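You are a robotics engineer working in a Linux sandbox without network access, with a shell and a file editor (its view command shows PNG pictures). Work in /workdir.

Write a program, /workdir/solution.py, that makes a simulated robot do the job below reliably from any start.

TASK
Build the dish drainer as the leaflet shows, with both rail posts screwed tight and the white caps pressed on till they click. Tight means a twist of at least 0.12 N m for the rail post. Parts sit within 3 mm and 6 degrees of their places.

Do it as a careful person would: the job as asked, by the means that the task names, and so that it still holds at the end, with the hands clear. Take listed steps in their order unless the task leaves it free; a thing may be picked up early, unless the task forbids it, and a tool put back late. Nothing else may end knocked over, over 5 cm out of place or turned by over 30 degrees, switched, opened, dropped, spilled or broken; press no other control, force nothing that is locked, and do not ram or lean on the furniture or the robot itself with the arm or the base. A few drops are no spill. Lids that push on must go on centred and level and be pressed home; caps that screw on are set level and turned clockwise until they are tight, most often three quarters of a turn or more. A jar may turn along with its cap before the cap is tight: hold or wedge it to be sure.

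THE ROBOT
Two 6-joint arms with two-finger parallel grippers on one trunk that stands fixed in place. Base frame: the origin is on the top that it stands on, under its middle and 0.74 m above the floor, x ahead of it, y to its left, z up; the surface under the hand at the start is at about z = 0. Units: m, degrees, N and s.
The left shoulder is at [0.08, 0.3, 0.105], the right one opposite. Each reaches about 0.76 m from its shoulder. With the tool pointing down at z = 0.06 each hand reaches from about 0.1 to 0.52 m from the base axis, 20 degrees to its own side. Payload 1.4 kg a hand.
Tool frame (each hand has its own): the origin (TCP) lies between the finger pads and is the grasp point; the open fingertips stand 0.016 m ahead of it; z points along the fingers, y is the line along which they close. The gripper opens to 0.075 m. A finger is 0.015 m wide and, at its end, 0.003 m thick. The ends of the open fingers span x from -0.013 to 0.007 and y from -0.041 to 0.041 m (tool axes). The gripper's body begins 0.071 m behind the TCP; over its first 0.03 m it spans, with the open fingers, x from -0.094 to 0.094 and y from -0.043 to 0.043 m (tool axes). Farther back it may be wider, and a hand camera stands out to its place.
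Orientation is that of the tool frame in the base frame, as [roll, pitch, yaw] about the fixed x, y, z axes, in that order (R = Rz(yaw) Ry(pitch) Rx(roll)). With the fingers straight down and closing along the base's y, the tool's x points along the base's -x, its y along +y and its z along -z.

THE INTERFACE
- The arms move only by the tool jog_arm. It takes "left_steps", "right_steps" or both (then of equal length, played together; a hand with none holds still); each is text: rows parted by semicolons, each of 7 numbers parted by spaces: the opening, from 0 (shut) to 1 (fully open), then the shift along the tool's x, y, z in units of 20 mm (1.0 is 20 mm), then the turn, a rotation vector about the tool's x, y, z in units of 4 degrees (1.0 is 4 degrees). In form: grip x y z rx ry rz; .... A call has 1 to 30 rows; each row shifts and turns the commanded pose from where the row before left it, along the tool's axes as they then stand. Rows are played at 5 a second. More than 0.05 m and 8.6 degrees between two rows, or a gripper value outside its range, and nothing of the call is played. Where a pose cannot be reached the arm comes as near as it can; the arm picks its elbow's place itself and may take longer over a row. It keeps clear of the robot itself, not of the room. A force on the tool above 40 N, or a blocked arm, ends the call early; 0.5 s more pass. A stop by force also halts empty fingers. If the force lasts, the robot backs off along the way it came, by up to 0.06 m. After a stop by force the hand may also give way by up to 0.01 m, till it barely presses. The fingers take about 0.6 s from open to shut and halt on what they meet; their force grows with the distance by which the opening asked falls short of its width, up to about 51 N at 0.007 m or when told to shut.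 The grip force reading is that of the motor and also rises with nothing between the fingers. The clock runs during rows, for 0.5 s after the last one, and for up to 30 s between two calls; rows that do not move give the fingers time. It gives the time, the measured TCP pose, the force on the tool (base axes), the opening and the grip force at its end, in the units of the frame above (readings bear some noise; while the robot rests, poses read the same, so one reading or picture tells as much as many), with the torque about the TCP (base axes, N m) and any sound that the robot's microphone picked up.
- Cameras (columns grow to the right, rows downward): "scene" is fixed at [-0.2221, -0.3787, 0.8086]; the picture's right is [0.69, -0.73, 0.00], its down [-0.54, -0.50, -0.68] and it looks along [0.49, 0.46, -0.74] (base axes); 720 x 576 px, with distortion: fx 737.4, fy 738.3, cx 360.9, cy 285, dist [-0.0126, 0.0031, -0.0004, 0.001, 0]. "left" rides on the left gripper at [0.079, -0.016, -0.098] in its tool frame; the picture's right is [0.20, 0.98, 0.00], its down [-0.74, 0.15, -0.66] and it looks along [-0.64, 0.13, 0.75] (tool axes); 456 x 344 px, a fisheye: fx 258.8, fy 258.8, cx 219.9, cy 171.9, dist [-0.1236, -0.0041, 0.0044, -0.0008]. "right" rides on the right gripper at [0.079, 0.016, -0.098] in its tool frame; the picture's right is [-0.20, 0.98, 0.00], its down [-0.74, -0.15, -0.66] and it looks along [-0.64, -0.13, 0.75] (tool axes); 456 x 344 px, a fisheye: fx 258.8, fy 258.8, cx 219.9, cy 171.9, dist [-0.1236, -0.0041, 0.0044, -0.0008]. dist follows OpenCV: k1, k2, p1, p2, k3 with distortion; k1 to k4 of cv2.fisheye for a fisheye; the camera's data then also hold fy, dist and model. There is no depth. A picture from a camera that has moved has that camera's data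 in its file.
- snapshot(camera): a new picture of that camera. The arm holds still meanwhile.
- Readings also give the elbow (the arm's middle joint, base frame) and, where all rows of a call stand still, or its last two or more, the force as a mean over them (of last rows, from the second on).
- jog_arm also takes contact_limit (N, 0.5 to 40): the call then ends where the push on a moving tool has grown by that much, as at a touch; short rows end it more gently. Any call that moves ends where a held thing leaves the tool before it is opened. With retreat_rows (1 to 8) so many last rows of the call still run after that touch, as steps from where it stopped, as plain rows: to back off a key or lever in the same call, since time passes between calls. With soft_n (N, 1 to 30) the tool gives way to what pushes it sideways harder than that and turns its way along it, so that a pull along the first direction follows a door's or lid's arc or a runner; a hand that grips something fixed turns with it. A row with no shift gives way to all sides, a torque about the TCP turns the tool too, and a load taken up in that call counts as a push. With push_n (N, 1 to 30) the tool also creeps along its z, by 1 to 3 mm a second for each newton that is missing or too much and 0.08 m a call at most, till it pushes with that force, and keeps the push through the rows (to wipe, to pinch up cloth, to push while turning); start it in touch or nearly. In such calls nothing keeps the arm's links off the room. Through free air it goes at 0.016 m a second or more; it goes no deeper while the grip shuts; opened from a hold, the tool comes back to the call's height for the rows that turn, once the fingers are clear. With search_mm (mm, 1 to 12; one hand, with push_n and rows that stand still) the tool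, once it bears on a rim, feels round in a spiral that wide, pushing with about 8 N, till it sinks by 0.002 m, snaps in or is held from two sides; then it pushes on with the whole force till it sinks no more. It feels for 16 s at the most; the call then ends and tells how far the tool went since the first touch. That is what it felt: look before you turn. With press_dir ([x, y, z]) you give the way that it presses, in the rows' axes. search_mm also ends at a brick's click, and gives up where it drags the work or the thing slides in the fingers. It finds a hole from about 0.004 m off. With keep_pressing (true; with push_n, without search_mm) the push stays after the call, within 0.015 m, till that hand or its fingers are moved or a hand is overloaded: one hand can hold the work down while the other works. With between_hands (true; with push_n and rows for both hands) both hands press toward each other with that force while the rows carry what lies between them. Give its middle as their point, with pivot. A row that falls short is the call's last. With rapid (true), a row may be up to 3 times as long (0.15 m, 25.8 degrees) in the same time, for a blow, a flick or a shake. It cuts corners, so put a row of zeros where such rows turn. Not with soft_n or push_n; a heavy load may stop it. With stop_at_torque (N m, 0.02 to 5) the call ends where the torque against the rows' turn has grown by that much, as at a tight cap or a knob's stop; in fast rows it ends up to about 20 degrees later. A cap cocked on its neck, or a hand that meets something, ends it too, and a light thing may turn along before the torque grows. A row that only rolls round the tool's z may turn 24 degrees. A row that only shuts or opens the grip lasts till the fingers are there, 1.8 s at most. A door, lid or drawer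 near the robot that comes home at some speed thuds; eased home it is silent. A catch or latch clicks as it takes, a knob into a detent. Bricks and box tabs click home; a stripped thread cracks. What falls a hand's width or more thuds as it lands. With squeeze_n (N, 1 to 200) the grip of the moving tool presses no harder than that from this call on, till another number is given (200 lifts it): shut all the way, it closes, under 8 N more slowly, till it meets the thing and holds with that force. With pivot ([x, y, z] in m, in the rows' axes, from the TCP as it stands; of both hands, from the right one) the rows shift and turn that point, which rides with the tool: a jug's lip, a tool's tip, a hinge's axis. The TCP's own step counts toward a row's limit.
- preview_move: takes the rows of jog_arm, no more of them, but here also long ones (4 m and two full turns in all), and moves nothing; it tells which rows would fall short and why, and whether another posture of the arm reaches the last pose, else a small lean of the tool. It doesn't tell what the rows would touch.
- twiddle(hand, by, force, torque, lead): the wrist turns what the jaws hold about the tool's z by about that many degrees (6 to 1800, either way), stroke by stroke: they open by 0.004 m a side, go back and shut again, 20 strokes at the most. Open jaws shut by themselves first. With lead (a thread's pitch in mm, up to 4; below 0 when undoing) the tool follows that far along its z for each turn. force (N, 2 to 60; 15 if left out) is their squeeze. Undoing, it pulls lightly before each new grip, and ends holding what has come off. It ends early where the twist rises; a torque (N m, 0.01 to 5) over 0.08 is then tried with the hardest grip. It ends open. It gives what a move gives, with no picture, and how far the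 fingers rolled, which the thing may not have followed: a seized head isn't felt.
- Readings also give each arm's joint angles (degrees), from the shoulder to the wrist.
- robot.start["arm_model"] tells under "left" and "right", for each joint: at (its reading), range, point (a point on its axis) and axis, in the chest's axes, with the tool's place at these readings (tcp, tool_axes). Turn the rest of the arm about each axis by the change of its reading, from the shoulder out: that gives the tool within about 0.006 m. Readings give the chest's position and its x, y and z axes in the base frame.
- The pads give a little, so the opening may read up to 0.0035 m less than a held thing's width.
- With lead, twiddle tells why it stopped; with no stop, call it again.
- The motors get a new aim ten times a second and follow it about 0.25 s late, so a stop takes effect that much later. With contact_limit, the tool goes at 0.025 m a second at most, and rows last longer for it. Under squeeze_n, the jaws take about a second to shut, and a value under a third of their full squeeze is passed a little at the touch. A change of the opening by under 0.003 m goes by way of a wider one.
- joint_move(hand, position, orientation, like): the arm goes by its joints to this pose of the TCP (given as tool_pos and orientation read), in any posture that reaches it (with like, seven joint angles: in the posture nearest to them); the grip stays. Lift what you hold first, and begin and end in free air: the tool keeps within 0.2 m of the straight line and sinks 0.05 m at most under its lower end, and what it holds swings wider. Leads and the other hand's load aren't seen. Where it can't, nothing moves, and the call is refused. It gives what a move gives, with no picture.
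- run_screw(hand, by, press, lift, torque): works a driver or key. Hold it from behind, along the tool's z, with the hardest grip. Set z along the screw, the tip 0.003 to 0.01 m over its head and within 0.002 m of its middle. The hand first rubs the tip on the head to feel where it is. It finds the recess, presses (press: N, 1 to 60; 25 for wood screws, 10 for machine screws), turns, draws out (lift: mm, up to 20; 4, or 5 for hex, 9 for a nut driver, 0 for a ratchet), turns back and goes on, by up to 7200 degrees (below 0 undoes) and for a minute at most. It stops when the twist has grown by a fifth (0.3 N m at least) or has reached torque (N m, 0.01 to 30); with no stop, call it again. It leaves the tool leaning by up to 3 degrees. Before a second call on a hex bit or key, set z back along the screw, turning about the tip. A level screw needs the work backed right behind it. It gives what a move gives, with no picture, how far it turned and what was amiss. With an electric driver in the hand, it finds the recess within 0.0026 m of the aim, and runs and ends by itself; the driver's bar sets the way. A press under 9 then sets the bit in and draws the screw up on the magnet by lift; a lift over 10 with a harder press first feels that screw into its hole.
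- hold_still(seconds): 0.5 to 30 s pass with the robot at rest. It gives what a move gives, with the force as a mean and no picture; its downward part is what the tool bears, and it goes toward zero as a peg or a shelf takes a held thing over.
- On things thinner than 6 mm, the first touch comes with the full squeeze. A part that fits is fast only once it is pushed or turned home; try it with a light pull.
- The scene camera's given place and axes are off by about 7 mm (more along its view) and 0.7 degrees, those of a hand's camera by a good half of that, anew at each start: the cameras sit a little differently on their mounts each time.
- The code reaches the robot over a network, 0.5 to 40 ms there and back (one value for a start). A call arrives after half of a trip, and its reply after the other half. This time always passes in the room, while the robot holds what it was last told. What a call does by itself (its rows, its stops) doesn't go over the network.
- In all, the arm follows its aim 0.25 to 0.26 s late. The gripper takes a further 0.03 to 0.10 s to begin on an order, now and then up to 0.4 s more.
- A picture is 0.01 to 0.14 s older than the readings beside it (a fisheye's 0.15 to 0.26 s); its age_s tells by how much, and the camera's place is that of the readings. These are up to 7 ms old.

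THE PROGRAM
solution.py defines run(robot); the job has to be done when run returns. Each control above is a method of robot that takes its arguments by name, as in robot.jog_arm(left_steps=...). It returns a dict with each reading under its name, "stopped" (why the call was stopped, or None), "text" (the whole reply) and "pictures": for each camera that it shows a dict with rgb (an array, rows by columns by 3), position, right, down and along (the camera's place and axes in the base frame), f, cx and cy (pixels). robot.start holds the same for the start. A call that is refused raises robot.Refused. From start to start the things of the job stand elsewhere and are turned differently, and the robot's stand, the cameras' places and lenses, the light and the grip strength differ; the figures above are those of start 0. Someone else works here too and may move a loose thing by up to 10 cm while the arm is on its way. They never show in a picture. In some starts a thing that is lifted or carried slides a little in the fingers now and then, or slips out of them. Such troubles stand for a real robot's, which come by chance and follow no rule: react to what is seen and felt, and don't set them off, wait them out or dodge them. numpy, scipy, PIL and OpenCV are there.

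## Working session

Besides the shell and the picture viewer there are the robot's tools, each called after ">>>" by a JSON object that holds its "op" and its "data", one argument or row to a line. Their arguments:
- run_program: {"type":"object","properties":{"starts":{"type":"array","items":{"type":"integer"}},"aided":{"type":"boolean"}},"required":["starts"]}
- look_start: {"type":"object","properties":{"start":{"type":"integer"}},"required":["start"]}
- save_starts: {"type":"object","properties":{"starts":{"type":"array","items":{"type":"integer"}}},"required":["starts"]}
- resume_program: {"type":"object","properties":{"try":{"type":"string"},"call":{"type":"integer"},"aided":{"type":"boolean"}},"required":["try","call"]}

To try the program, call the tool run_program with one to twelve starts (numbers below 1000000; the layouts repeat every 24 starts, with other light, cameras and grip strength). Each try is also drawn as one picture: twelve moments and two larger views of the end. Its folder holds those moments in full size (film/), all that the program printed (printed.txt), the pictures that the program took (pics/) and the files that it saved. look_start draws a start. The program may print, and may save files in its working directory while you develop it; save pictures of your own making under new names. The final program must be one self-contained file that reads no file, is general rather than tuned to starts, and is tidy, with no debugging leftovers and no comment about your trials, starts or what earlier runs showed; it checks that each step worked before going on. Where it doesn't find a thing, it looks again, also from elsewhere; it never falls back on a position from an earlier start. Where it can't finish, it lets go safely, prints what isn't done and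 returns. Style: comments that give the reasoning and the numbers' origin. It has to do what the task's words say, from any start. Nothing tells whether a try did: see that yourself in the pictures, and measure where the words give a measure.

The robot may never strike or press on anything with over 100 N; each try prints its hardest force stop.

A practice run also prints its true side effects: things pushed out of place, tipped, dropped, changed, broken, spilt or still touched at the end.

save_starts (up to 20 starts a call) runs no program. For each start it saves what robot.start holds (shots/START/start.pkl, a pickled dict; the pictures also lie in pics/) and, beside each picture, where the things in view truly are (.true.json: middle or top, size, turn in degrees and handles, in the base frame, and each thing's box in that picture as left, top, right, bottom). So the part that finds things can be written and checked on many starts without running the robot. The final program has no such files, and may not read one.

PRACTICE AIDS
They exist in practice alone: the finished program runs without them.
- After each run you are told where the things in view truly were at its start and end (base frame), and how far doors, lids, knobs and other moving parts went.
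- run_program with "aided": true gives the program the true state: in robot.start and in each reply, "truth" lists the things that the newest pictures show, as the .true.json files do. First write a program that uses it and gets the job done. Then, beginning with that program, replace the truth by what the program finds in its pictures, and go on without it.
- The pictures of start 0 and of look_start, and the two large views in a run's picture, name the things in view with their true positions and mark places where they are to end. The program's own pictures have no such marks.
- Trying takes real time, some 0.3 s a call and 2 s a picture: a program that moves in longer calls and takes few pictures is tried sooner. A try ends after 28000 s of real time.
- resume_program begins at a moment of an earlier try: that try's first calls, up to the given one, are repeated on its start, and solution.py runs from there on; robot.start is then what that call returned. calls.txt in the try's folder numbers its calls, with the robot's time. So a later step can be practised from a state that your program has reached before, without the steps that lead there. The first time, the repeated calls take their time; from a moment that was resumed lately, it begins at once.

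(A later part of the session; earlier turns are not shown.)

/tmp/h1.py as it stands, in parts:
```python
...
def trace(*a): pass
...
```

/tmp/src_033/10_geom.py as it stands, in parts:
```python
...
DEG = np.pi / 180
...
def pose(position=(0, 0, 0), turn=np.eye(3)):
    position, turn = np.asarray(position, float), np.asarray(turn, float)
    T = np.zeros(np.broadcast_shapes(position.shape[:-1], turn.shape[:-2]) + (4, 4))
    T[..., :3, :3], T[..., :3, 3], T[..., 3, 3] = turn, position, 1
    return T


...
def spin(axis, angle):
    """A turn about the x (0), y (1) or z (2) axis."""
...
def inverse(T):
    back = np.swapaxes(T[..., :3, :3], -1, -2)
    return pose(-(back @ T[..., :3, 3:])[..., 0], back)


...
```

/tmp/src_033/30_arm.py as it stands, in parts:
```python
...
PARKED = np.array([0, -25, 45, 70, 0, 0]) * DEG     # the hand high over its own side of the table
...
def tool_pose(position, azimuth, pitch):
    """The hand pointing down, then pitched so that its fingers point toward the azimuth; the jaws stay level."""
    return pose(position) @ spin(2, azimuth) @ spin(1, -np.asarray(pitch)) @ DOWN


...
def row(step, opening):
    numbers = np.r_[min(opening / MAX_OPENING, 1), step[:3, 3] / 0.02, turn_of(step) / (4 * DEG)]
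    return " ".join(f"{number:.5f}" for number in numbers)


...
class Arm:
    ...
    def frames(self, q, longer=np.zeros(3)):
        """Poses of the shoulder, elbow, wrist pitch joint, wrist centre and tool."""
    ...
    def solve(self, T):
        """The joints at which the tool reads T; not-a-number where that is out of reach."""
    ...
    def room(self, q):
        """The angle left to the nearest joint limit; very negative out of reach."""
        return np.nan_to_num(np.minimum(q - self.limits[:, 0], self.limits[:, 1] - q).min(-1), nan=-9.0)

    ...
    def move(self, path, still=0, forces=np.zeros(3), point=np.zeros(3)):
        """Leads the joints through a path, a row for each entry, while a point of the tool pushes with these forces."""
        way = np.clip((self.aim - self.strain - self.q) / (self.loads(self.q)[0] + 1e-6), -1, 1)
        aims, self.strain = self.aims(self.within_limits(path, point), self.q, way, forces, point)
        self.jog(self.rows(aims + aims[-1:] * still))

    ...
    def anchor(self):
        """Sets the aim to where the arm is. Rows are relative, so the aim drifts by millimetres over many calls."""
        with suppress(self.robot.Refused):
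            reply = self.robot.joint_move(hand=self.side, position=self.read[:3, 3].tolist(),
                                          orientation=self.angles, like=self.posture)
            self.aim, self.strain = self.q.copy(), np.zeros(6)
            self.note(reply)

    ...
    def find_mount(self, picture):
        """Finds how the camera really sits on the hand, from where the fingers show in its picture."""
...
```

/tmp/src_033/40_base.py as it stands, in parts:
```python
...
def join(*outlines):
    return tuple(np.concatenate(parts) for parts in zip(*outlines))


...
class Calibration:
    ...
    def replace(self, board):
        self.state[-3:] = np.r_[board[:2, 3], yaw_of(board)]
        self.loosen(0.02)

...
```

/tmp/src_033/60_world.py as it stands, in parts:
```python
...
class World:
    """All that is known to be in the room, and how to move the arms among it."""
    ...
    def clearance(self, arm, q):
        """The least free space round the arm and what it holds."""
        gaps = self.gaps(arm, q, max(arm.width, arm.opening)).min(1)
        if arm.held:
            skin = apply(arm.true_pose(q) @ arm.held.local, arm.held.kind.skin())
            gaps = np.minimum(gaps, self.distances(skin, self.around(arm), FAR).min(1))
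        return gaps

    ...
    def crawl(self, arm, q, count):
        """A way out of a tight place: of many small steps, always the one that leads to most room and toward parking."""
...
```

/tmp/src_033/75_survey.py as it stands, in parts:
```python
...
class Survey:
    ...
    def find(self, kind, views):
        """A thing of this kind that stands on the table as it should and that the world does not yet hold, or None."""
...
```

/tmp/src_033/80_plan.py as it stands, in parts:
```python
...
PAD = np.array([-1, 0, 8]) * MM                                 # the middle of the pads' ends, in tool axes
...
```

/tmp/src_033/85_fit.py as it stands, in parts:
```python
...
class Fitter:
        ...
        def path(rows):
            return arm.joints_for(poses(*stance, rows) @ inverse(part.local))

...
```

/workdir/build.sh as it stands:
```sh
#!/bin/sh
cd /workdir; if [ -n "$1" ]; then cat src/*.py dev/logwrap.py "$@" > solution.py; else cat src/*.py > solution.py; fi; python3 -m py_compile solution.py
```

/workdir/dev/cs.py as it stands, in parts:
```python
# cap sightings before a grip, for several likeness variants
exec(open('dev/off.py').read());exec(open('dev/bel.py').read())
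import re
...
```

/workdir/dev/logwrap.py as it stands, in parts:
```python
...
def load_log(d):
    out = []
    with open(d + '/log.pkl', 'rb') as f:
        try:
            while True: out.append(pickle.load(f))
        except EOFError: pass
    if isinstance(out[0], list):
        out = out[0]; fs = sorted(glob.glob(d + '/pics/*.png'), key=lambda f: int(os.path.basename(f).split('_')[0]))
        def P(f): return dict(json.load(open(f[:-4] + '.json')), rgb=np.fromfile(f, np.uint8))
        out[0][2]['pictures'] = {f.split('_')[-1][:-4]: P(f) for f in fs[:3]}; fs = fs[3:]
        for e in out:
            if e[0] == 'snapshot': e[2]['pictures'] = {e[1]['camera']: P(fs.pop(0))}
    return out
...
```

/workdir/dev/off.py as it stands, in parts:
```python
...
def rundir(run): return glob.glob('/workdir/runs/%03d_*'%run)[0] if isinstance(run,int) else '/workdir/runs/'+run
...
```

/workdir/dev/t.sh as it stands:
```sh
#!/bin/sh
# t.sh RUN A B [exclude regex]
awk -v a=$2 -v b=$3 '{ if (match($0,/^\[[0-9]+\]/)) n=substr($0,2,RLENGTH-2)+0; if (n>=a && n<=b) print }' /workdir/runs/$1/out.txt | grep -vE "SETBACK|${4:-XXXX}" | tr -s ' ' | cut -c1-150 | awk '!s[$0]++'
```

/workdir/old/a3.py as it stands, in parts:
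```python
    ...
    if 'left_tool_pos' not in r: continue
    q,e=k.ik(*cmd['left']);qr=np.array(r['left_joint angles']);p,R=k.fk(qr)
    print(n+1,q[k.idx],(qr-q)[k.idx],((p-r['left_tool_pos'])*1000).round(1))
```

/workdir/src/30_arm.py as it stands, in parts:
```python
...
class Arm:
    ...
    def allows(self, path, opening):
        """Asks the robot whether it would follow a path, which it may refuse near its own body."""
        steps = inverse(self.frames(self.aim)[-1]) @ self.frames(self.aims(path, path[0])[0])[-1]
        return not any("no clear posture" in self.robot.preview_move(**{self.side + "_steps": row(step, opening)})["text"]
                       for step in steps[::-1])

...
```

```bash
cd /workdir && dev/t.sh 033_start116 765 790 | cut -c1-170 | grep -v "base " | head -20; echo ...; dev/t.sh 033_start116 945 992 | cut -c1-170 | grep -v "base "; python3 - <<'E'
exec(open('dev/off.py').read())
L=load_log(rundir('033_start116'))
for i in (774,981,982,983,984,985,986,987):
    n,kw,r=L[i];print(i,n,len(list(kw.values())[0].split(';')), r if isinstance(r,str) else (r['text'][:420].replace('\n',' | '), r.get('left_joint angles')))
E
```

```text
[765] settle 1 [-0.02 0.32 0.29] [-0.03 0.18 -0.17 0.18 0.14 0.01]
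[766] at [-2.71 -0.42 5.53] tips 3.01 [1.4 0.4 4.7]
[767] gripped 10.40 58.40
[771] held 0.68 [-0.4 -1.6 -0.31] [-0. -0.07 0.42]
[771] offer side -1 (-5, 0) give [-3.94 -3.2 7.16] [ 2.7 11.14] lever 119.06 K [1.15 0.1 0.82]
[772] settle 0 [ 0.2 -0.1 1.64] [ 0.14 0.2 -0.44 0.35 -0.28 -0.02]
[773] end [-5.16 -0.23 -1.69] [11.94 0.02] [1.31 0.28 2.5 ]
Setback: the right arm was held up (out of reach).
[775] glass peg right pitch 66.17 cost 5.26 [210.37 -70.89 85.51] to [223.69 -59.72 77.5 ] t 1316.60
[776] pressed 6.00 [-0.66 -1.9 -1.19] [-0.23 -0.66] [-2.3 -1.5 4.3] False
[779] wiggled glass peg 3.72
[783] seated 0.87 [ 0.01 0. -0.59] [0.13 0.04]
...
[945] refused right [ 73.08 24.13 115.18 -6.62 33.2 -8.58]
[947] refused right [77.66 28.31 96.62 23.1 19.36 -1.78]
[948] refused right [75.52 30.88 96.14 15.34 27.56 10.43]
[949] refused right [ 73.73 30.1 100.62 8.09 31.14 1.68]
[950] refused right [73.63 36.16 86.6 26.12 31.49 1.75]
[951] refused right [73.55 44.72 69.66 44.62 31.81 1.86]
[956] refused right [ 73.76 31.78 92.34 37.34 15.03 -80.06]
[959] refused left [-63.11 -2.32 134.69 64.82 -14.84 -49.04]
[961] refused right [ 75.12 32.9 90.45 29.29 26.24 -12.13]
[966] refused right [ 73.35 25.42 106.76 19.04 16.13 -82.2 ]
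[968] refused right [ 77.7 29.78 93.29 36.8 4.33 -80.56]
[971] refused left [-62.14 -5.78 138.13 67.62 -11.28 -61.83]
[973] refused right [71.08 41.91 77.99 36.06 45.85 29.92]
[978] shove cap 69 left 5.02 [133.51 233.43 21.54] [124.24 204.9 21.54] [ 0.5 0.43 -0.75]
[981] sight cap 0.91 [112.56 202.69 10.16] [-2.61 -0.13] [0.15 0.01]
[982] settle 0 [-1.85 0.39 -0.58] [ 0.13 0.58 0.19 -0.08 0.1 -0.26]
[983] settle 1 [0.47 0.11 0.21] [-0.04 -0.38 -0. -0.02 0.01 -0.17]
[984] locate cap [112.56 202.69 10.16]
Setback: the left arm was held up (out of reach).
[986] locate cap [112.56 202.69 10.16]
[988] locate cap [112.56 202.69 10.16]
[990] locate cap [112.56 202.69 10.16]
[992] locate cap [112.56 202.69 10.16]
774 jog_arm 7 ('clock: 1315.9 | left_tool_pos: [0.2367, 0.3029, 0.5517] | left_orientation: [24.2, 89.7, 24.6] | left_ft_force: [1.3, -0.5, -0.4] | left_wrist_torque: [-0.02, -0.05, 0.0] | left_gripper_width: 0.0306 | left_gripper_force: 0.1 | left_joint angles: [-7.0, -25.3, 0.0, 45.6, 69.3, 83.5, -0.1] | left_elbow: [-0.0319, 0.289, 0.3439] | right_tool_pos: [0.1885, -0.0828, 0.1347] | right_orientation: [-168.8, 76.4, -131.0] | right_ft_force: [2.0, 2', [-7.0, -25.3, 0.0, 45.6, 69.3, 83.5, -0.1])
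981 snapshot 1 ('taken', None)
982 jog_arm 10 ('clock: 1580.0 | left_tool_pos: [0.1277, 0.2318, 0.0306] | left_orientation: [148.5, -32.7, -108.3] | left_ft_force: [-0.1, 1.3, 1.5] | left_wrist_torque: [0.02, 0.04, -0.04] | left_gripper_width: 0.0076 | left_gripper_force: 0.0 | left_joint angles: [-3.8, 9.7, 0.0, 141.1, 71.7, 76.7, 53.3] | left_elbow: [0.1241, 0.3038, 0.3649] | right_tool_pos: [0.233, -0.2995, 0.5531] | right_orientation: [22.0, 89.5, 22.3] | right_ft_force: [0.4, 0.8,', [-3.8, 9.7, 0.0, 141.1, 71.7, 76.7, 53.3])
983 jog_arm 2 ('clock: 1581.0 | left_tool_pos: [0.1255, 0.2321, 0.0297] | left_orientation: [147.3, -33.1, -107.6] | left_ft_force: [-0.4, -0.9, 2.0] | left_wrist_torque: [0.0, 0.06, 0.03] | left_gripper_width: 0.0076 | left_gripper_force: 0.1 | left_joint angles: [-4.0, 10.6, 0.0, 141.3, 71.6, 76.8, 53.2] | left_elbow: [0.1279, 0.305, 0.3649] | right_tool_pos: [0.233, -0.2995, 0.553] | right_orientation: [22.4, 89.5, 22.7] | right_ft_force: [0.6, 1.1, -', [-4.0, 10.6, 0.0, 141.3, 71.6, 76.8, 53.2])
984 jog_arm 22 ('clock: 1585.9 | left_tool_pos: [0.1168, 0.2075, 0.0314] | left_orientation: [146.9, -32.9, -107.6] | left_ft_force: [-1.2, -1.4, -1.4] | left_wrist_torque: [0.0, -0.02, 0.05] | left_gripper_width: 0.0076 | left_gripper_force: 0.1 | left_joint angles: [4.1, 8.3, 0.0, 143.3, 70.5, 71.6, 59.3] | left_elbow: [0.1179, 0.2959, 0.3661] | right_tool_pos: [0.2331, -0.2996, 0.553] | right_orientation: [24.4, 89.6, 24.7] | right_ft_force: [0.8, -0.5', [4.1, 8.3, 0.0, 143.3, 70.5, 71.6, 59.3])
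985 jog_arm 12 ("clock: 1587.1 | left_tool_pos: [0.1125, 0.2082, 0.0368] | left_orientation: [145.2, -33.4, -106.9] | left_ft_force: [0.1, -1.4, -2.7] | left_wrist_torque: [0.04, -0.03, 0.04] | left_gripper_width: 0.0076 | left_gripper_force: 0.0 | left_joint angles: [4.0, 8.1, 0.0, 143.3, 72.3, 71.7, 59.0] | left_elbow: [0.117, 0.296, 0.3659] | left hand out of reach, approached as far as the arm can: row 2 (row 2: the arm would meet the robot's body", [4.0, 8.1, 0.0, 143.3, 72.3, 71.7, 59.0])
986 joint_move 1 ('clock: 1587.9 | left_tool_pos: [0.1119, 0.2079, 0.0374] | left_orientation: [145.1, -33.4, -106.8] | left_ft_force: [-0.8, -0.6, 0.2] | left_wrist_torque: [0.02, 0.03, 0.04] | left_gripper_width: 0.0076 | left_gripper_force: 0.0 | left_joint angles: [4.1, 8.1, 0.0, 143.2, 72.6, 71.7, 59.1] | left_elbow: [0.117, 0.296, 0.3659] | right_tool_pos: [0.2331, -0.2996, 0.553] | right_orientation: [25.3, 89.6, 25.6] | right_ft_force: [0.1, 0.1, -1', [4.1, 8.1, 0.0, 143.2, 72.6, 71.7, 59.1])
987 jog_arm 14 ("clock: 1588.9 | left_tool_pos: [0.1118, 0.2079, 0.0374] | left_orientation: [145.1, -33.4, -106.8] | left_ft_force: [-0.1, 0.3, 0.9] | left_wrist_torque: [-0.01, 0.06, 0.0] | left_gripper_width: 0.0076 | left_gripper_force: 0.0 | left_joint angles: [4.1, 8.1, 0.0, 143.2, 72.6, 71.7, 59.1] | left_elbow: [0.117, 0.296, 0.3659] | left hand out of reach, approached as far as the arm can: row 1 (row 1: the arm would meet the robot's body; ", [4.1, 8.1, 0.0, 143.2, 72.6, 71.7, 59.1])
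```

```bash
cd /workdir && dev/t.sh 033_start92 200 345 | cut -c1-170 | grep -v "base \|turned\|seated\|settle\|fallen" | head -50; echo ...; dev/t.sh 033_start92 1085 1230 | cut -c1-170 | grep -v "base \|refused" | head -40;  python3 - <<'E'
exec(open('dev/off.py').read())
L=load_log(rundir('033_start92'))
for i in (1116,1133,1151):
    n,kw,r=L[i];print(i,n,len(list(kw.values())[0].split(';')), r if isinstance(r,str) else (r['text'][:420].replace('\n',' | '), r.get('left_joint angles')))
E
```

```text
[232] sight holder of the plate pegs 0.95 [356.21 342.67 11. ] [-0.58 0.58] [0.02 0. ]
[232] sight holder of the posts 0.91 [ 221.1 -241.22 11.01] [ 6.36 -6.83] [0. 0.01]
[232] sight cloth rail 0.97 [162.07 81.82 8.07] [0.55 0.09] [0.02 0.04]
[232] sight cutlery cup 0.89 [ 52.64 -112.34 50.1 ] [1.24 0.98] [ 0.01 -0.02]
[232] sight cap 0.97 [ 150.9 -127.64 9.03] [0.41 0.21] [-0. 0.]
[232] sight cap 0.91 [111.99 202.42 8.79] [-0.14 0.5 ] [0.02 0.06]
[232] sight cap 0.89 [ 418.02 -255.39 9.14] [ 0.95 -0.68] [ 0. -0.]
[232] sight rail post 0.61 [ 244.57 -322.74 11.01] [ 1.02 -1.1 ] [56.85 7.15]
[232] sight glass peg 0.96 [ 239.29 -128.86 6.01] [1.33 0.04] [ 49.58 -28.72]
[232] sight glass peg 0.92 [ 132.65 -148.77 5.97] [-0.12 0.81] [57.24 2.6 ]
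[232] sight glass peg nan [-128.74 -229.86 6.05] [0. 0.] [55.61 13.78]
[236] rail post right pitch 74.00 cost 37.98 [ 244.57 -322.74 11.01] to [247.81 46.08 85.5 ] t 479.10
[239] sight rail post 0.83 [ 245.61 -324.68 12.35] [ 1.08 -2.17] [56.82 7.38]
[244] at [-2.67 7.93 4.88] tips 11.84 [ 1.7 -0.2 9.2]
[245] gripped 20.30 58.00
[249] held 0.62 [-7.82 19.79 0.13] [ 0. 0.04 -10.3 ]
[249] offer side -1 (-5, 0) give [-6.68 -0.71 13.21] [3.7 9.17] lever 104.47 K [1.64 0.04 0.91]
[253] end [-6.12 -0.49 -1.88] [12.28 -0.05] [0.28 0.88 2.4 ]
[254] end [ 7.57 1.48 -8.06] [11.01 -0.02] [-3.87 -0.41 6.7 ]
[255] end [ -0.58 1.48 -11.91] [ 0.07 -0.05] [-0.48 -1.12 9.1 ]
[256] pressed 6.00 [2.72 3.16 1.84] [-0.31 -0.7 ] [0.2 0.1 2.7] False
[264] rail post right pitch 26.00 cost 2.53 [247.62 46.58 85.5 ] to [364.92 -10.13 85.5 ] t 520.90
[268] sight rail post 0.50 [252.17 41.87 84.69] [ 3.32 -4.08] [-0.21 -0.44]
[271] at [1.48 0.09 1.61] tips 86.41 [1.1 3.8 1.8]
[272] gripped 0.00 30.40
Setback: the rail post is not between the fingers.
[273] locate rail post [252.17 41.87 84.69]
[288] sight rail post 0.48 [251.12 41.08 84.69] [-0.28 -0.73] [-0.33 -0.56]
[288] darker [-0.87 0.8 ]
[292] rail post left pitch -54.00 cost 8.85 [282.79 86.53 38.99] to [271. 204.83 85.5 ] t 566.70
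[296] sight rail post 0.77 [283.06 84.73 39.69] [ 0.58 -2.04] [35.33 45.11]
[299] at [ 0.92 -0.51 0.97] tips 0.76 [2.1 2.6 4.2]
[300] gripped 20.30 57.70
[304] held 0.90 [-0.18 0.1 0.06] [-0. 0.03 -0.31]
[304] offer side 1 (-5, 0) give [-1.65 1.08 3.88] [1.23 5.01] lever 65.44 K [ 1.07 -0.2 0.77]
[307] end [-5.7 0.97 -0.94] [12.03 -0.26] [ 0.2 -0.3 1.3]
[308] end [ 4.32 -4.13 -9.87] [10.12 -0.32] [-8.36 -0.42 2.9 ]
[309] end [ 4.61 -3.18 -15.07] [-1.48 1.09] [5.5 0.27 8.7 ]
[310] pressed 6.00 [-4.16 0.03 -0.63] [-0.78 0.18] [0.8 1. 3.8] False
[318] rail post left pitch 26.00 cost 2.63 [270.78 204.74 85.5 ] to [365.19 -10.82 85.5 ] t 610.10
[323] sight rail post 0.80 [267.31 204.39 84.38] [-0.39 -1.15] [-0.29 0.02]
[326] at [ 0.61 0.32 -0.2 ] tips 84.39 [0.1 0. 1.6]
[327] gripped 20.60 58.40
[331] held 0.86 [ 0.87 1.32 -0.48] [-0. -0.26 -0.88]
[331] offer side -1 (-5, 0) give [-5.95 -0.45 5.53] [11.55 9.82] lever 94.34 K [0.21 0.01 0.41]
[334] end [-6.03 0.51 -0.97] [12.11 -0.09] [ 0.55 -0.74 2.4 ]
[335] end [-0.36 -1.67 -4.45] [12.22 0.08] [-6.51 -0.23 2. ]
[336] end [ 0.47 0.17 -8.61] [ 0.32 -0.11] [3.97 0.03 6.1 ]
[337] started [-0.37 1.97 4.15] [-2.9 3.1 3.4]
[340] wiggled rail post 3.05
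...
[1088] fallen 0.40 0.95 0 1 [ 99.7 187.96 8.95] [0. 0. 1.]
[1088] fallen 0.26 0.25 0 1 [-112.89 -229.61 9.02] [-0. 0. 1.]
[1088] fallen 0.38 0.50 0 0 [ 97.59 185.83 10.49] [0.35 0.94 0. ]
[1088] fallen 0.28 0.29 0 0 [-111.44 -223.56 10.5 ] [-0.92 0.4 -0. ]
[1088] fallen 0.27 -1.00 0.01 1 [ -96.46 -216.31 23. ] [-0. 0. 1.]
[1088] fallen 0.26 -1.00 0.01 1 [100.99 183.78 22.7 ] [ 0. -0. 1.]
[1088] fallen 0.29 -1.00 0.01 0 [-110.01 -207.34 24.61] [0.99 0.12 0. ]
[1088] fallen 0.27 -1.00 0.01 0 [100.76 187.48 24.49] [0.92 0.38 0. ]
[1088] fallen 0.26 -1.00 0.03 1 [ -80.22 -201.77 37. ] [-0. 0. 1.]
[1088] fallen 0.21 -1.00 0.03 1 [-80.08 98.29 37.05] [-0. -0. 1.]
[1088] fallen 0.29 -1.00 0.03 0 [ -94.11 -196.21 38.61] [0.99 0.12 0. ]
[1088] fallen 0.23 -1.00 0.03 0 [-80.9 94.25 38.54] [ 0. -1. 0.]
[1088] posture [1. 0.34 0.99 0.98]
[1112] cap left pitch -14.00 cost 26.65 [ 99.7 187.96 8.95] to [223.82 -54.9 142. ] t 1764.90
[1115] sight cap 0.89 [ 99.26 188.21 9.46] [-0.43 0.24] [-0.02 0.02]
Setback: the left arm was held up (out of reach).
[1129] cap left pitch -14.00 cost 29.35 [ 99.26 188.21 9.46] to [223.82 -54.9 142. ] t 1860.50
[1132] sight cap 0.91 [ 99.09 188.27 9.88] [-0.16 0.06] [-0.03 0.03]
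[1147] cap left pitch -14.00 cost 30.59 [ 99.09 188.27 9.88] to [223.82 -54.9 142. ] t 1897.50
[1150] sight cap 0.91 [ 98.94 188.48 10.45] [-0.15 0.21] [-0.04 0.04]
[1166] cap left pitch -14.00 cost 31.88 [ 98.94 188.48 10.45] to [223.82 -54.9 142. ] t 1951.80
[1169] sight cap 0.89 [ 98.56 188.57 10.75] [-0.38 0.09] [-0.03 0.05]
[1187] cap left pitch -14.00 cost 34.93 [ 98.56 188.57 10.75] to [223.82 -54.9 142. ] t 1978.30
[1190] sight cap 0.89 [ 98.8 188.34 10.87] [ 0.25 -0.23] [-0.04 0.06]
[1197] cap left pitch -14.00 cost 33.24 [ 98.8 188.34 10.87] to [223.82 -54.9 142. ] t 2021.70
[1201] sight cap 0.89 [ 99.18 188.39 10.83] [0.37 0.05] [-0.03 0.07]
[1218] cap left pitch -14.00 cost 33.60 [ 99.18 188.39 10.83] to [223.82 -54.9 142. ] t 2047.00
[1221] sight cap 0.91 [ 98.6 188.5 11.23] [-0.57 0.11] [-0.04 0.09]
1116 jog_arm 11 ("clock: 1848.8 | left_tool_pos: [0.1024, 0.189, 0.059] | left_orientation: [-178.8, -15.2, 141.7] | left_ft_force: [1.1, 1.0, 2.3] | left_wrist_torque: [0.04, -0.02, -0.05] | left_gripper_width: 0.0315 | left_gripper_force: 0.0 | left_joint angles: [55.2, -9.2, 0.0, 133.0, 70.5, 84.5, 16.4] | left_elbow: [0.047, 0.3181, 0.3661] | left hand out of reach, approached as far as the arm can: row 5 (row 5: the arm would meet the robot's body", [55.2, -9.2, 0.0, 133.0, 70.5, 84.5, 16.4])
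1133 jog_arm 11 ("clock: 1884.3 | left_tool_pos: [0.0984, 0.1941, 0.0765] | left_orientation: [-179.4, -16.3, 141.9] | left_ft_force: [0.7, 0.4, 1.9] | left_wrist_torque: [0.03, 0.02, -0.08] | left_gripper_width: 0.0315 | left_gripper_force: 0.1 | left_joint angles: [55.5, -10.8, 0.0, 130.5, 75.8, 84.6, 16.7] | left_elbow: [0.0431, 0.3238, 0.3639] | left hand out of reach, approached as far as the arm can: row 1 (row 1: the arm would meet the robot's b", [55.5, -10.8, 0.0, 130.5, 75.8, 84.6, 16.7])
1151 jog_arm 11 ("clock: 1923.1 | left_tool_pos: [0.0985, 0.1952, 0.0763] | left_orientation: [-179.2, -16.5, 142.1] | left_ft_force: [0.3, 0.7, 2.5] | left_wrist_torque: [0.01, -0.05, -0.05] | left_gripper_width: 0.0315 | left_gripper_force: 0.0 | left_joint angles: [55.1, -10.9, 0.0, 130.7, 75.7, 84.5, 16.6] | left_elbow: [0.0431, 0.3241, 0.364] | left hand out of reach, approached as far as the arm can: row 1 (row 1: the arm would meet the robot's b", [55.1, -10.9, 0.0, 130.7, 75.7, 84.5, 16.6])
```

```bash
cd /workdir && python3 - <<'E'
exec(open('dev/off.py').read())
import re,collections
L=load_log(rundir('033_start92'))
for i in list(range(1104,1113))+[1116,1133]:
    n,kw,r=L[i];print(i,n,r['text'][r['text'].find('left hand out') if n!='preview_move' else 0:][:520].replace('\n',' | '))
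C=collections.Counter()
for run in glob.glob('runs/03[023]_*'):
    if not os.path.exists(run+'/log.pkl'): continue
    for n,kw,r in load_log(run):
        if n=='preview_move': C[re.sub(r'-?[\d.]+','#',r['text'] if not isinstance(r,str) else r).replace('left','S').replace('right','S')]+=1
for k,v in C.most_common(): print(v,k[:400])
E
```

```text
1104 preview_move right hand would fall short: row 1 (row 1: the arm would meet the robot's body; short by 0.029 m and 16.0 degrees; no clear posture reaches the last pose from here; it does with the tool turned by [-10.0, 1.0, 11.0] degrees about the base axes)
1105 preview_move right hand would fall short: row 1 (row 1: the arm would meet the robot's body; short by 0.048 m and 27.0 degrees; no clear posture reaches the last pose from here; it does with the tool turned by [4.0, 13.0, 6.0] degrees about the base axes)
1106 preview_move right hand would fall short: row 1 (row 1: the arm would meet the robot's body; short by 0.044 m and 26.0 degrees; no clear posture reaches the last pose from here; it does with the tool turned by [8.0, -8.0, -10.0] degrees about the base axes)
1107 jog_arm ]
1108 preview_move left hand would fall short: row 1 (row 1: joint 4 at its end (1 is at the shoulder); short by 0.477 m and 96.0 degrees; another posture of the arm reaches the last pose)
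1109 preview_move left hand would fall short: row 1 (row 1: joint 4 at its end (1 is at the shoulder); short by 0.472 m and 95.0 degrees; another posture of the arm reaches the last pose)
1110 preview_move left hand would fall short: row 1 (row 1: joint 4 at its end (1 is at the shoulder); short by 0.459 m and 95.0 degrees; another posture of the arm reaches the last pose)
1111 preview_move left hand would fall short: row 1 (row 1: joint 4 at its end (1 is at the shoulder); short by 0.457 m and 97.0 degrees; another posture of the arm reaches the last pose)
1112 preview_move left hand would fall short: row 1 (row 1: joint 4 at its end (1 is at the shoulder); short by 0.441 m and 97.0 degrees; another posture of the arm reaches the last pose)
1116 jog_arm left hand out of reach, approached as far as the arm can: row 5 (row 5: the arm would meet the robot's body; short by 0.007 m and 0.0 degrees) | right_tool_pos: [0.2366, -0.3016, 0.5523] | right_orientation: [36.5, 89.9, 35.6] | right_ft_force: [0.6, -0.8, 0.4] | right_wrist_torque: [0.07, -0.08, 0.04] | right_gripper_width: 0.0297 | right_gripper_force: 0.1 | right_joint angles: [5.0, -24.7, 0.0, 44.5, 70.1, 95.8, 0.1] | right_elbow: [-0.03, -0.308, 0.345] | left joints allow a turn about the tool's z of: [20.0, 0.0] | chest position
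1133 jog_arm left hand out of reach, approached as far as the arm can: row 1 (row 1: the arm would meet the robot's body; short by 0.005 m and 1.0 degrees) | right_tool_pos: [0.2358, -0.3013, 0.5524] | right_orientation: [2.9, 89.9, 2.2] | right_ft_force: [0.2, 0.3, -0.2] | right_wrist_torque: [0.05, -0.05, 0.05] | right_gripper_width: 0.0297 | right_gripper_force: 0.1 | right_joint angles: [5.2, -24.8, 0.0, 44.5, 70.2, 96.0, 0.0] | right_elbow: [-0.03, -0.308, 0.345] | left joints allow a turn about the tool's z of: [150.0, -90.0] | chest positio
2852 every row is in reach
245 S hand would fall short: row # (row #: joint # at its end (# is at the shoulder); short by # m and # degrees; another posture of the arm reaches the last pose)
196 S hand would fall short: row # (row #: the arm can't take that pose from this posture; short by # m and # degrees; another posture of the arm reaches the last pose)
103 S hand would fall short: row # (row #: the arm would meet the robot's body; short by # m and # degrees; no clear posture reaches the last pose from here; it does with the tool turned by [#, #, #] degrees about the base axes)
65 S hand would fall short: row # (row #: the arm would meet the robot's body; short by # m and # degrees; no clear posture reaches the last pose from here)
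41 S hand would fall short: row # (row #: the arm would meet the robot's body; short by # m and # degrees; another posture of the arm reaches the last pose)
27 S hand would fall short: row # (row #: joint # at its end (# is at the shoulder); short by # m and # degrees; no clear posture reaches the last pose from here)
15 S hand would fall short: row # (row #: joint # at its end (# is at the shoulder); short by # m and # degrees; no clear posture reaches the last pose from here; it does with the tool turned by [#, #, #] degrees about the base axes)
8 S hand would fall short: row # (row #: the arm can't take that pose from this posture; short by # m and # degrees; no clear posture reaches the last pose from here; it does with the tool turned by [#, #, #] degrees about the base axes)
3 S hand would fall short: row # (row #: the arm can't take that pose from this posture; short by # m and # degrees; no clear posture reaches the last pose from here)
1 S hand would fall short: row # (row #: joint #, # at its end (# is at the shoulder); short by # m and # degrees; another posture of the arm reaches the last pose)
```

```bash
cd /workdir && cat > dev/p3.py <<'E'


# probe the robot's keep-out with previews
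def main(robot):
    import re
    w = World(robot); rng = w.random = np.random.default_rng(int(abs(w.arms[0].read[2, 3]) * 1e7)); out = []
    for a in w.arms: a.find_mount(robot.start['pictures'][a.side]); a.move(np.linspace(a.q, PARKED, 11)[1:], still=2); a.anchor()
    w.unseen = []; w.things = w.things[1:]; t0 = time.time()
    while time.time() - t0 < 420:
        arm = w.arms[rng.integers(2)]; n = 400; c = [w.arms[0].foot, w.arms[1].foot, w.arms[0].foot, w.arms[1].foot, np.zeros(3)][rng.integers(5)]
        op = arm.opening = arm.width = rng.choice([.008, .031, .04, .075])
        p = c + rng.uniform([-.07, -.17, 0], [.16, .17, .03 if rng.random() < .7 else .15], (n, 3))
        T = tool_pose(p, rng.uniform(0, 7, n), rng.uniform(-75, 75, n) * DEG) @ spin(0, rng.normal(0, 18, n) * DEG) @ pose(-PAD)
        q = arm.solve(T); q = q[arm.room(q) > 3 * DEG]
        if not len(q): continue
        g = w.clearance(arm, q); q = q[(g > -.016) & (g < 0)]
        if not len(q): continue
        path, gaps = w.crawl(arm, q[0], 14)
        if gaps[-1] < .03: continue
        lead = np.linspace(arm.aim, path[-1], 15)
        if w.clearance(arm, lead).min() < .028: continue
        Q = np.r_[lead, path[-2::-1]]; F = arm.frames(Q)[-1]
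        try: text = robot.r.preview_move(**{arm.side + '_steps': ';'.join(row(s, op) for s in inverse(F[:-1]) @ F[1:])})['text']
        except robot.Refused as e: text = 'REFUSED ' + str(e)
        out.append((arm.side, op, Q, text))
    pickle.dump(out, open('probe.pkl', 'wb')); trace(len(out))
E
./build.sh dev/p3.py
```

```text
(no output)
```

>>> {"op": "run_program", "data": {
  "starts": [0,1,2,3],
  "aided": true
}}

```text
start 0: the program ran to its end; ended at 77 s after 815 calls; force stops 0; side effects: none; picture: runs/034_start0/film.png
truly, at the start (base frame, m): drainer base middle [0.385, 0.076, 0.014], turned -91.0 degrees; plate peg middle [0.253, 0.38, 0.054], turned -83.0 degrees; plate peg middle [0.298, 0.385, 0.054], turned -83.0 degrees; plate peg middle [0.343, 0.391, 0.054], turned -83.0 degrees; plate peg middle [0.387, 0.397, 0.054], turned -83.0 degrees; plate peg middle [0.432, 0.403, 0.054], turned -83.0 degrees; plate peg middle [0.26, 0.326, 0.054], turned -83.0 degrees; plate peg middle [0.305, 0.332, 0.054], turned -83.0 degrees; plate peg middle [0.349, 0.338, 0.054], turned -83.0 degrees; plate peg middle [0.394, 0.343, 0.054], turned -83.0 degrees; plate peg middle [0.439, 0.349, 0.054], turned -83.0 degrees; glass peg middle [0.34, -0.137, 0.074], turned -110.0 degrees; glass peg middle [0.387, -0.154, 0.074], turned -110.0 degrees; glass peg middle [0.434, -0.171, 0.074], turned -110.0 degrees; cloth rail middle [0.245, 0.108, 0.008], turned -92.0 degrees; cutlery cup middle [0.045, -0.093, 0.05], turned 99.0 degrees
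truly, at the end (base frame, m): drainer base middle [0.385, 0.076, 0.014], turned -91.0 degrees; plate peg middle [0.253, 0.38, 0.054], turned -83.0 degrees; plate peg middle [0.298, 0.385, 0.054], turned -83.0 degrees; plate peg middle [0.343, 0.391, 0.054], turned -83.0 degrees; plate peg middle [0.387, 0.397, 0.054], turned -83.0 degrees; plate peg middle [0.432, 0.403, 0.054], turned -83.0 degrees; plate peg middle [0.26, 0.326, 0.054], turned -83.0 degrees; plate peg middle [0.305, 0.332, 0.054], turned -83.0 degrees; plate peg middle [0.349, 0.338, 0.054], turned -83.0 degrees; plate peg middle [0.394, 0.343, 0.054], turned -83.0 degrees; plate peg middle [0.439, 0.349, 0.054], turned -83.0 degrees; cloth rail middle [0.245, 0.108, 0.008], turned -92.0 degrees; cutlery cup middle [0.045, -0.093, 0.05], turned 99.0 degrees; peg cap middle [0.166, 0.056, 0.011], turned 66.0 degrees; peg cap middle [0.112, 0.006, 0.011], turned 4.0 degrees; peg cap middle [0.213, -0.116, 0.011], turned -115.0 degrees

start 1: the program ran to its end; ended at 92 s after 922 calls; force stops 0; side effects: none; picture: runs/034_start1/film.png
truly, at the start (base frame, m): drainer base middle [0.372, 0.199, 0.014], turned -85.0 degrees; plate peg middle [0.248, 0.473, 0.054], turned -89.0 degrees; plate peg middle [0.293, 0.474, 0.054], turned -89.0 degrees; plate peg middle [0.338, 0.475, 0.054], turned -89.0 degrees; plate peg middle [0.383, 0.476, 0.054], turned -89.0 degrees; plate peg middle [0.428, 0.477, 0.054], turned -89.0 degrees; plate peg middle [0.249, 0.419, 0.054], turned -89.0 degrees; plate peg middle [0.294, 0.42, 0.054], turned -89.0 degrees; plate peg middle [0.339, 0.421, 0.054], turned -89.0 degrees; plate peg middle [0.384, 0.422, 0.054], turned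 -89.0 degrees; plate peg middle [0.429, 0.423, 0.054], turned -89.0 degrees; glass peg middle [0.325, -0.023, 0.074], turned -88.0 degrees; glass peg middle [0.375, -0.021, 0.074], turned -88.0 degrees; glass peg middle [0.424, -0.019, 0.074], turned -88.0 degrees; cloth rail middle [0.202, 0.26, 0.008], turned -77.0 degrees; cutlery cup middle [0.206, -0.058, 0.05], turned -136.0 degrees
truly, at the end (base frame, m): drainer base middle [0.372, 0.199, 0.014], turned -85.0 degrees; plate peg middle [0.248, 0.473, 0.054], turned -89.0 degrees; plate peg middle [0.293, 0.474, 0.054], turned -89.0 degrees; plate peg middle [0.338, 0.475, 0.054], turned -89.0 degrees; plate peg middle [0.383, 0.476, 0.054], turned -89.0 degrees; plate peg middle [0.428, 0.477, 0.054], turned -89.0 degrees; plate peg middle [0.249, 0.419, 0.054], turned -89.0 degrees; plate peg middle [0.294, 0.42, 0.054], turned -89.0 degrees; plate peg middle [0.339, 0.421, 0.054], turned -89.0 degrees; plate peg middle [0.384, 0.422, 0.054], turned -89.0 degrees; plate peg middle [0.429, 0.423, 0.054], turned -89.0 degrees; glass peg middle [0.375, -0.021, 0.074], turned -88.0 degrees; glass peg middle [0.424, -0.019, 0.074], turned -88.0 degrees; cloth rail middle [0.202, 0.26, 0.008], turned -77.0 degrees; cutlery cup middle [0.206, -0.058, 0.05], turned -136.0 degrees; peg cap middle [0.033, 0.117, 0.011], turned -140.0 degrees

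start 2: the program ran to its end; ended at 78 s after 825 calls; force stops 0; side effects: none; picture: runs/034_start2/film.png
truly, at the start (base frame, m): drainer base middle [0.363, 0.114, 0.014], turned -92.0 degrees; plate peg middle [0.248, 0.403, 0.054], turned -99.0 degrees; plate peg middle [0.293, 0.396, 0.054], turned -99.0 degrees; plate peg middle [0.337, 0.389, 0.054], turned -99.0 degrees; plate peg middle [0.382, 0.382, 0.054], turned -99.0 degrees; plate peg middle [0.426, 0.375, 0.054], turned -99.0 degrees; plate peg middle [0.24, 0.35, 0.054], turned -99.0 degrees; plate peg middle [0.284, 0.343, 0.054], turned -99.0 degrees; plate peg middle [0.329, 0.336, 0.054], turned -99.0 degrees; plate peg middle [0.373, 0.328, 0.054], turned -99.0 degrees; plate peg middle [0.413, 0.317, 0.054], turned -98.0 degrees; glass peg middle [0.265, -0.13, 0.074], turned -92.0 degrees; glass peg middle [0.315, -0.132, 0.074], turned -92.0 degrees; glass peg middle [0.365, -0.133, 0.074], turned -92.0 degrees; cloth rail middle [0.225, 0.046, 0.008], turned -96.0 degrees; cutlery cup middle [0.16, -0.125, 0.05], turned -3.0 degrees
truly, at the end (base frame, m): drainer base middle [0.363, 0.114, 0.014], turned -92.0 degrees; plate peg middle [0.248, 0.403, 0.054], turned -99.0 degrees; plate peg middle [0.293, 0.396, 0.054], turned -99.0 degrees; plate peg middle [0.337, 0.389, 0.054], turned -99.0 degrees; plate peg middle [0.382, 0.382, 0.054], turned -99.0 degrees; plate peg middle [0.426, 0.375, 0.054], turned -99.0 degrees; plate peg middle [0.24, 0.35, 0.054], turned -99.0 degrees; plate peg middle [0.284, 0.343, 0.054], turned -99.0 degrees; plate peg middle [0.329, 0.336, 0.054], turned -99.0 degrees; plate peg middle [0.373, 0.328, 0.054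], turned -99.0 degrees; plate peg middle [0.413, 0.317, 0.054], turned -98.0 degrees; glass peg middle [0.265, -0.13, 0.074], turned -92.0 degrees; glass peg middle [0.315, -0.132, 0.074], turned -92.0 degrees; glass peg middle [0.365, -0.133, 0.074], turned -92.0 degrees; cloth rail middle [0.225, 0.046, 0.008], turned -96.0 degrees; cutlery cup middle [0.16, -0.125, 0.05], turned -3.0 degrees

start 3: the program ran to its end; ended at 91 s after 940 calls; force stops 0; side effects: none; picture: runs/034_start3/film.png
truly, at the start (base frame, m): drainer base middle [0.392, 0.104, 0.014], turned -90.0 degrees; plate peg middle [0.192, 0.424, 0.054], turned -101.0 degrees; plate peg middle [0.236, 0.415, 0.054], turned -101.0 degrees; plate peg middle [0.28, 0.406, 0.054], turned -101.0 degrees; plate peg middle [0.325, 0.397, 0.054], turned -101.0 degrees; plate peg middle [0.369, 0.388, 0.054], turned -101.0 degrees; plate peg middle [0.182, 0.371, 0.054], turned -101.0 degrees; plate peg middle [0.226, 0.362, 0.054], turned -101.0 degrees; plate peg middle [0.27, 0.353, 0.054], turned -101.0 degrees; plate peg middle [0.314, 0.344, 0.054], turned -101.0 degrees; plate peg middle [0.358, 0.335, 0.054], turned -101.0 degrees; glass peg middle [0.301, -0.109, 0.074], turned -105.0 degrees; glass peg middle [0.349, -0.122, 0.074], turned -105.0 degrees; glass peg middle [0.397, -0.135, 0.074], turned -105.0 degrees; cloth rail middle [0.236, 0.156, 0.008], turned -93.0 degrees; cutlery cup middle [0.14, -0.028, 0.05], turned 151.0 degrees
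truly, at the end (base frame, m): drainer base middle [0.392, 0.104, 0.014], turned -90.0 degrees; plate peg middle [0.192, 0.424, 0.054], turned -101.0 degrees; plate peg middle [0.236, 0.415, 0.054], turned -101.0 degrees; plate peg middle [0.28, 0.406, 0.054], turned -101.0 degrees; plate peg middle [0.325, 0.397, 0.054], turned -101.0 degrees; plate peg middle [0.369, 0.388, 0.054], turned -101.0 degrees; plate peg middle [0.226, 0.362, 0.054], turned -101.0 degrees; plate peg middle [0.27, 0.353, 0.054], turned -101.0 degrees; plate peg middle [0.314, 0.344, 0.054], turned -101.0 degrees; plate peg middle [0.358, 0.335, 0.054], turned -101.0 degrees; glass peg middle [0.301, -0.109, 0.074], turned -105.0 degrees; glass peg middle [0.349, -0.122, 0.074], turned -105.0 degrees; glass peg middle [0.397, -0.135, 0.074], turned -105.0 degrees; cloth rail middle [0.236, 0.156, 0.008], turned -93.0 degrees; cutlery cup middle [0.14, -0.028, 0.05], turned 151.0 degrees; peg cap middle [0.225, -0.161, 0.011], turned 32.0 degrees
```

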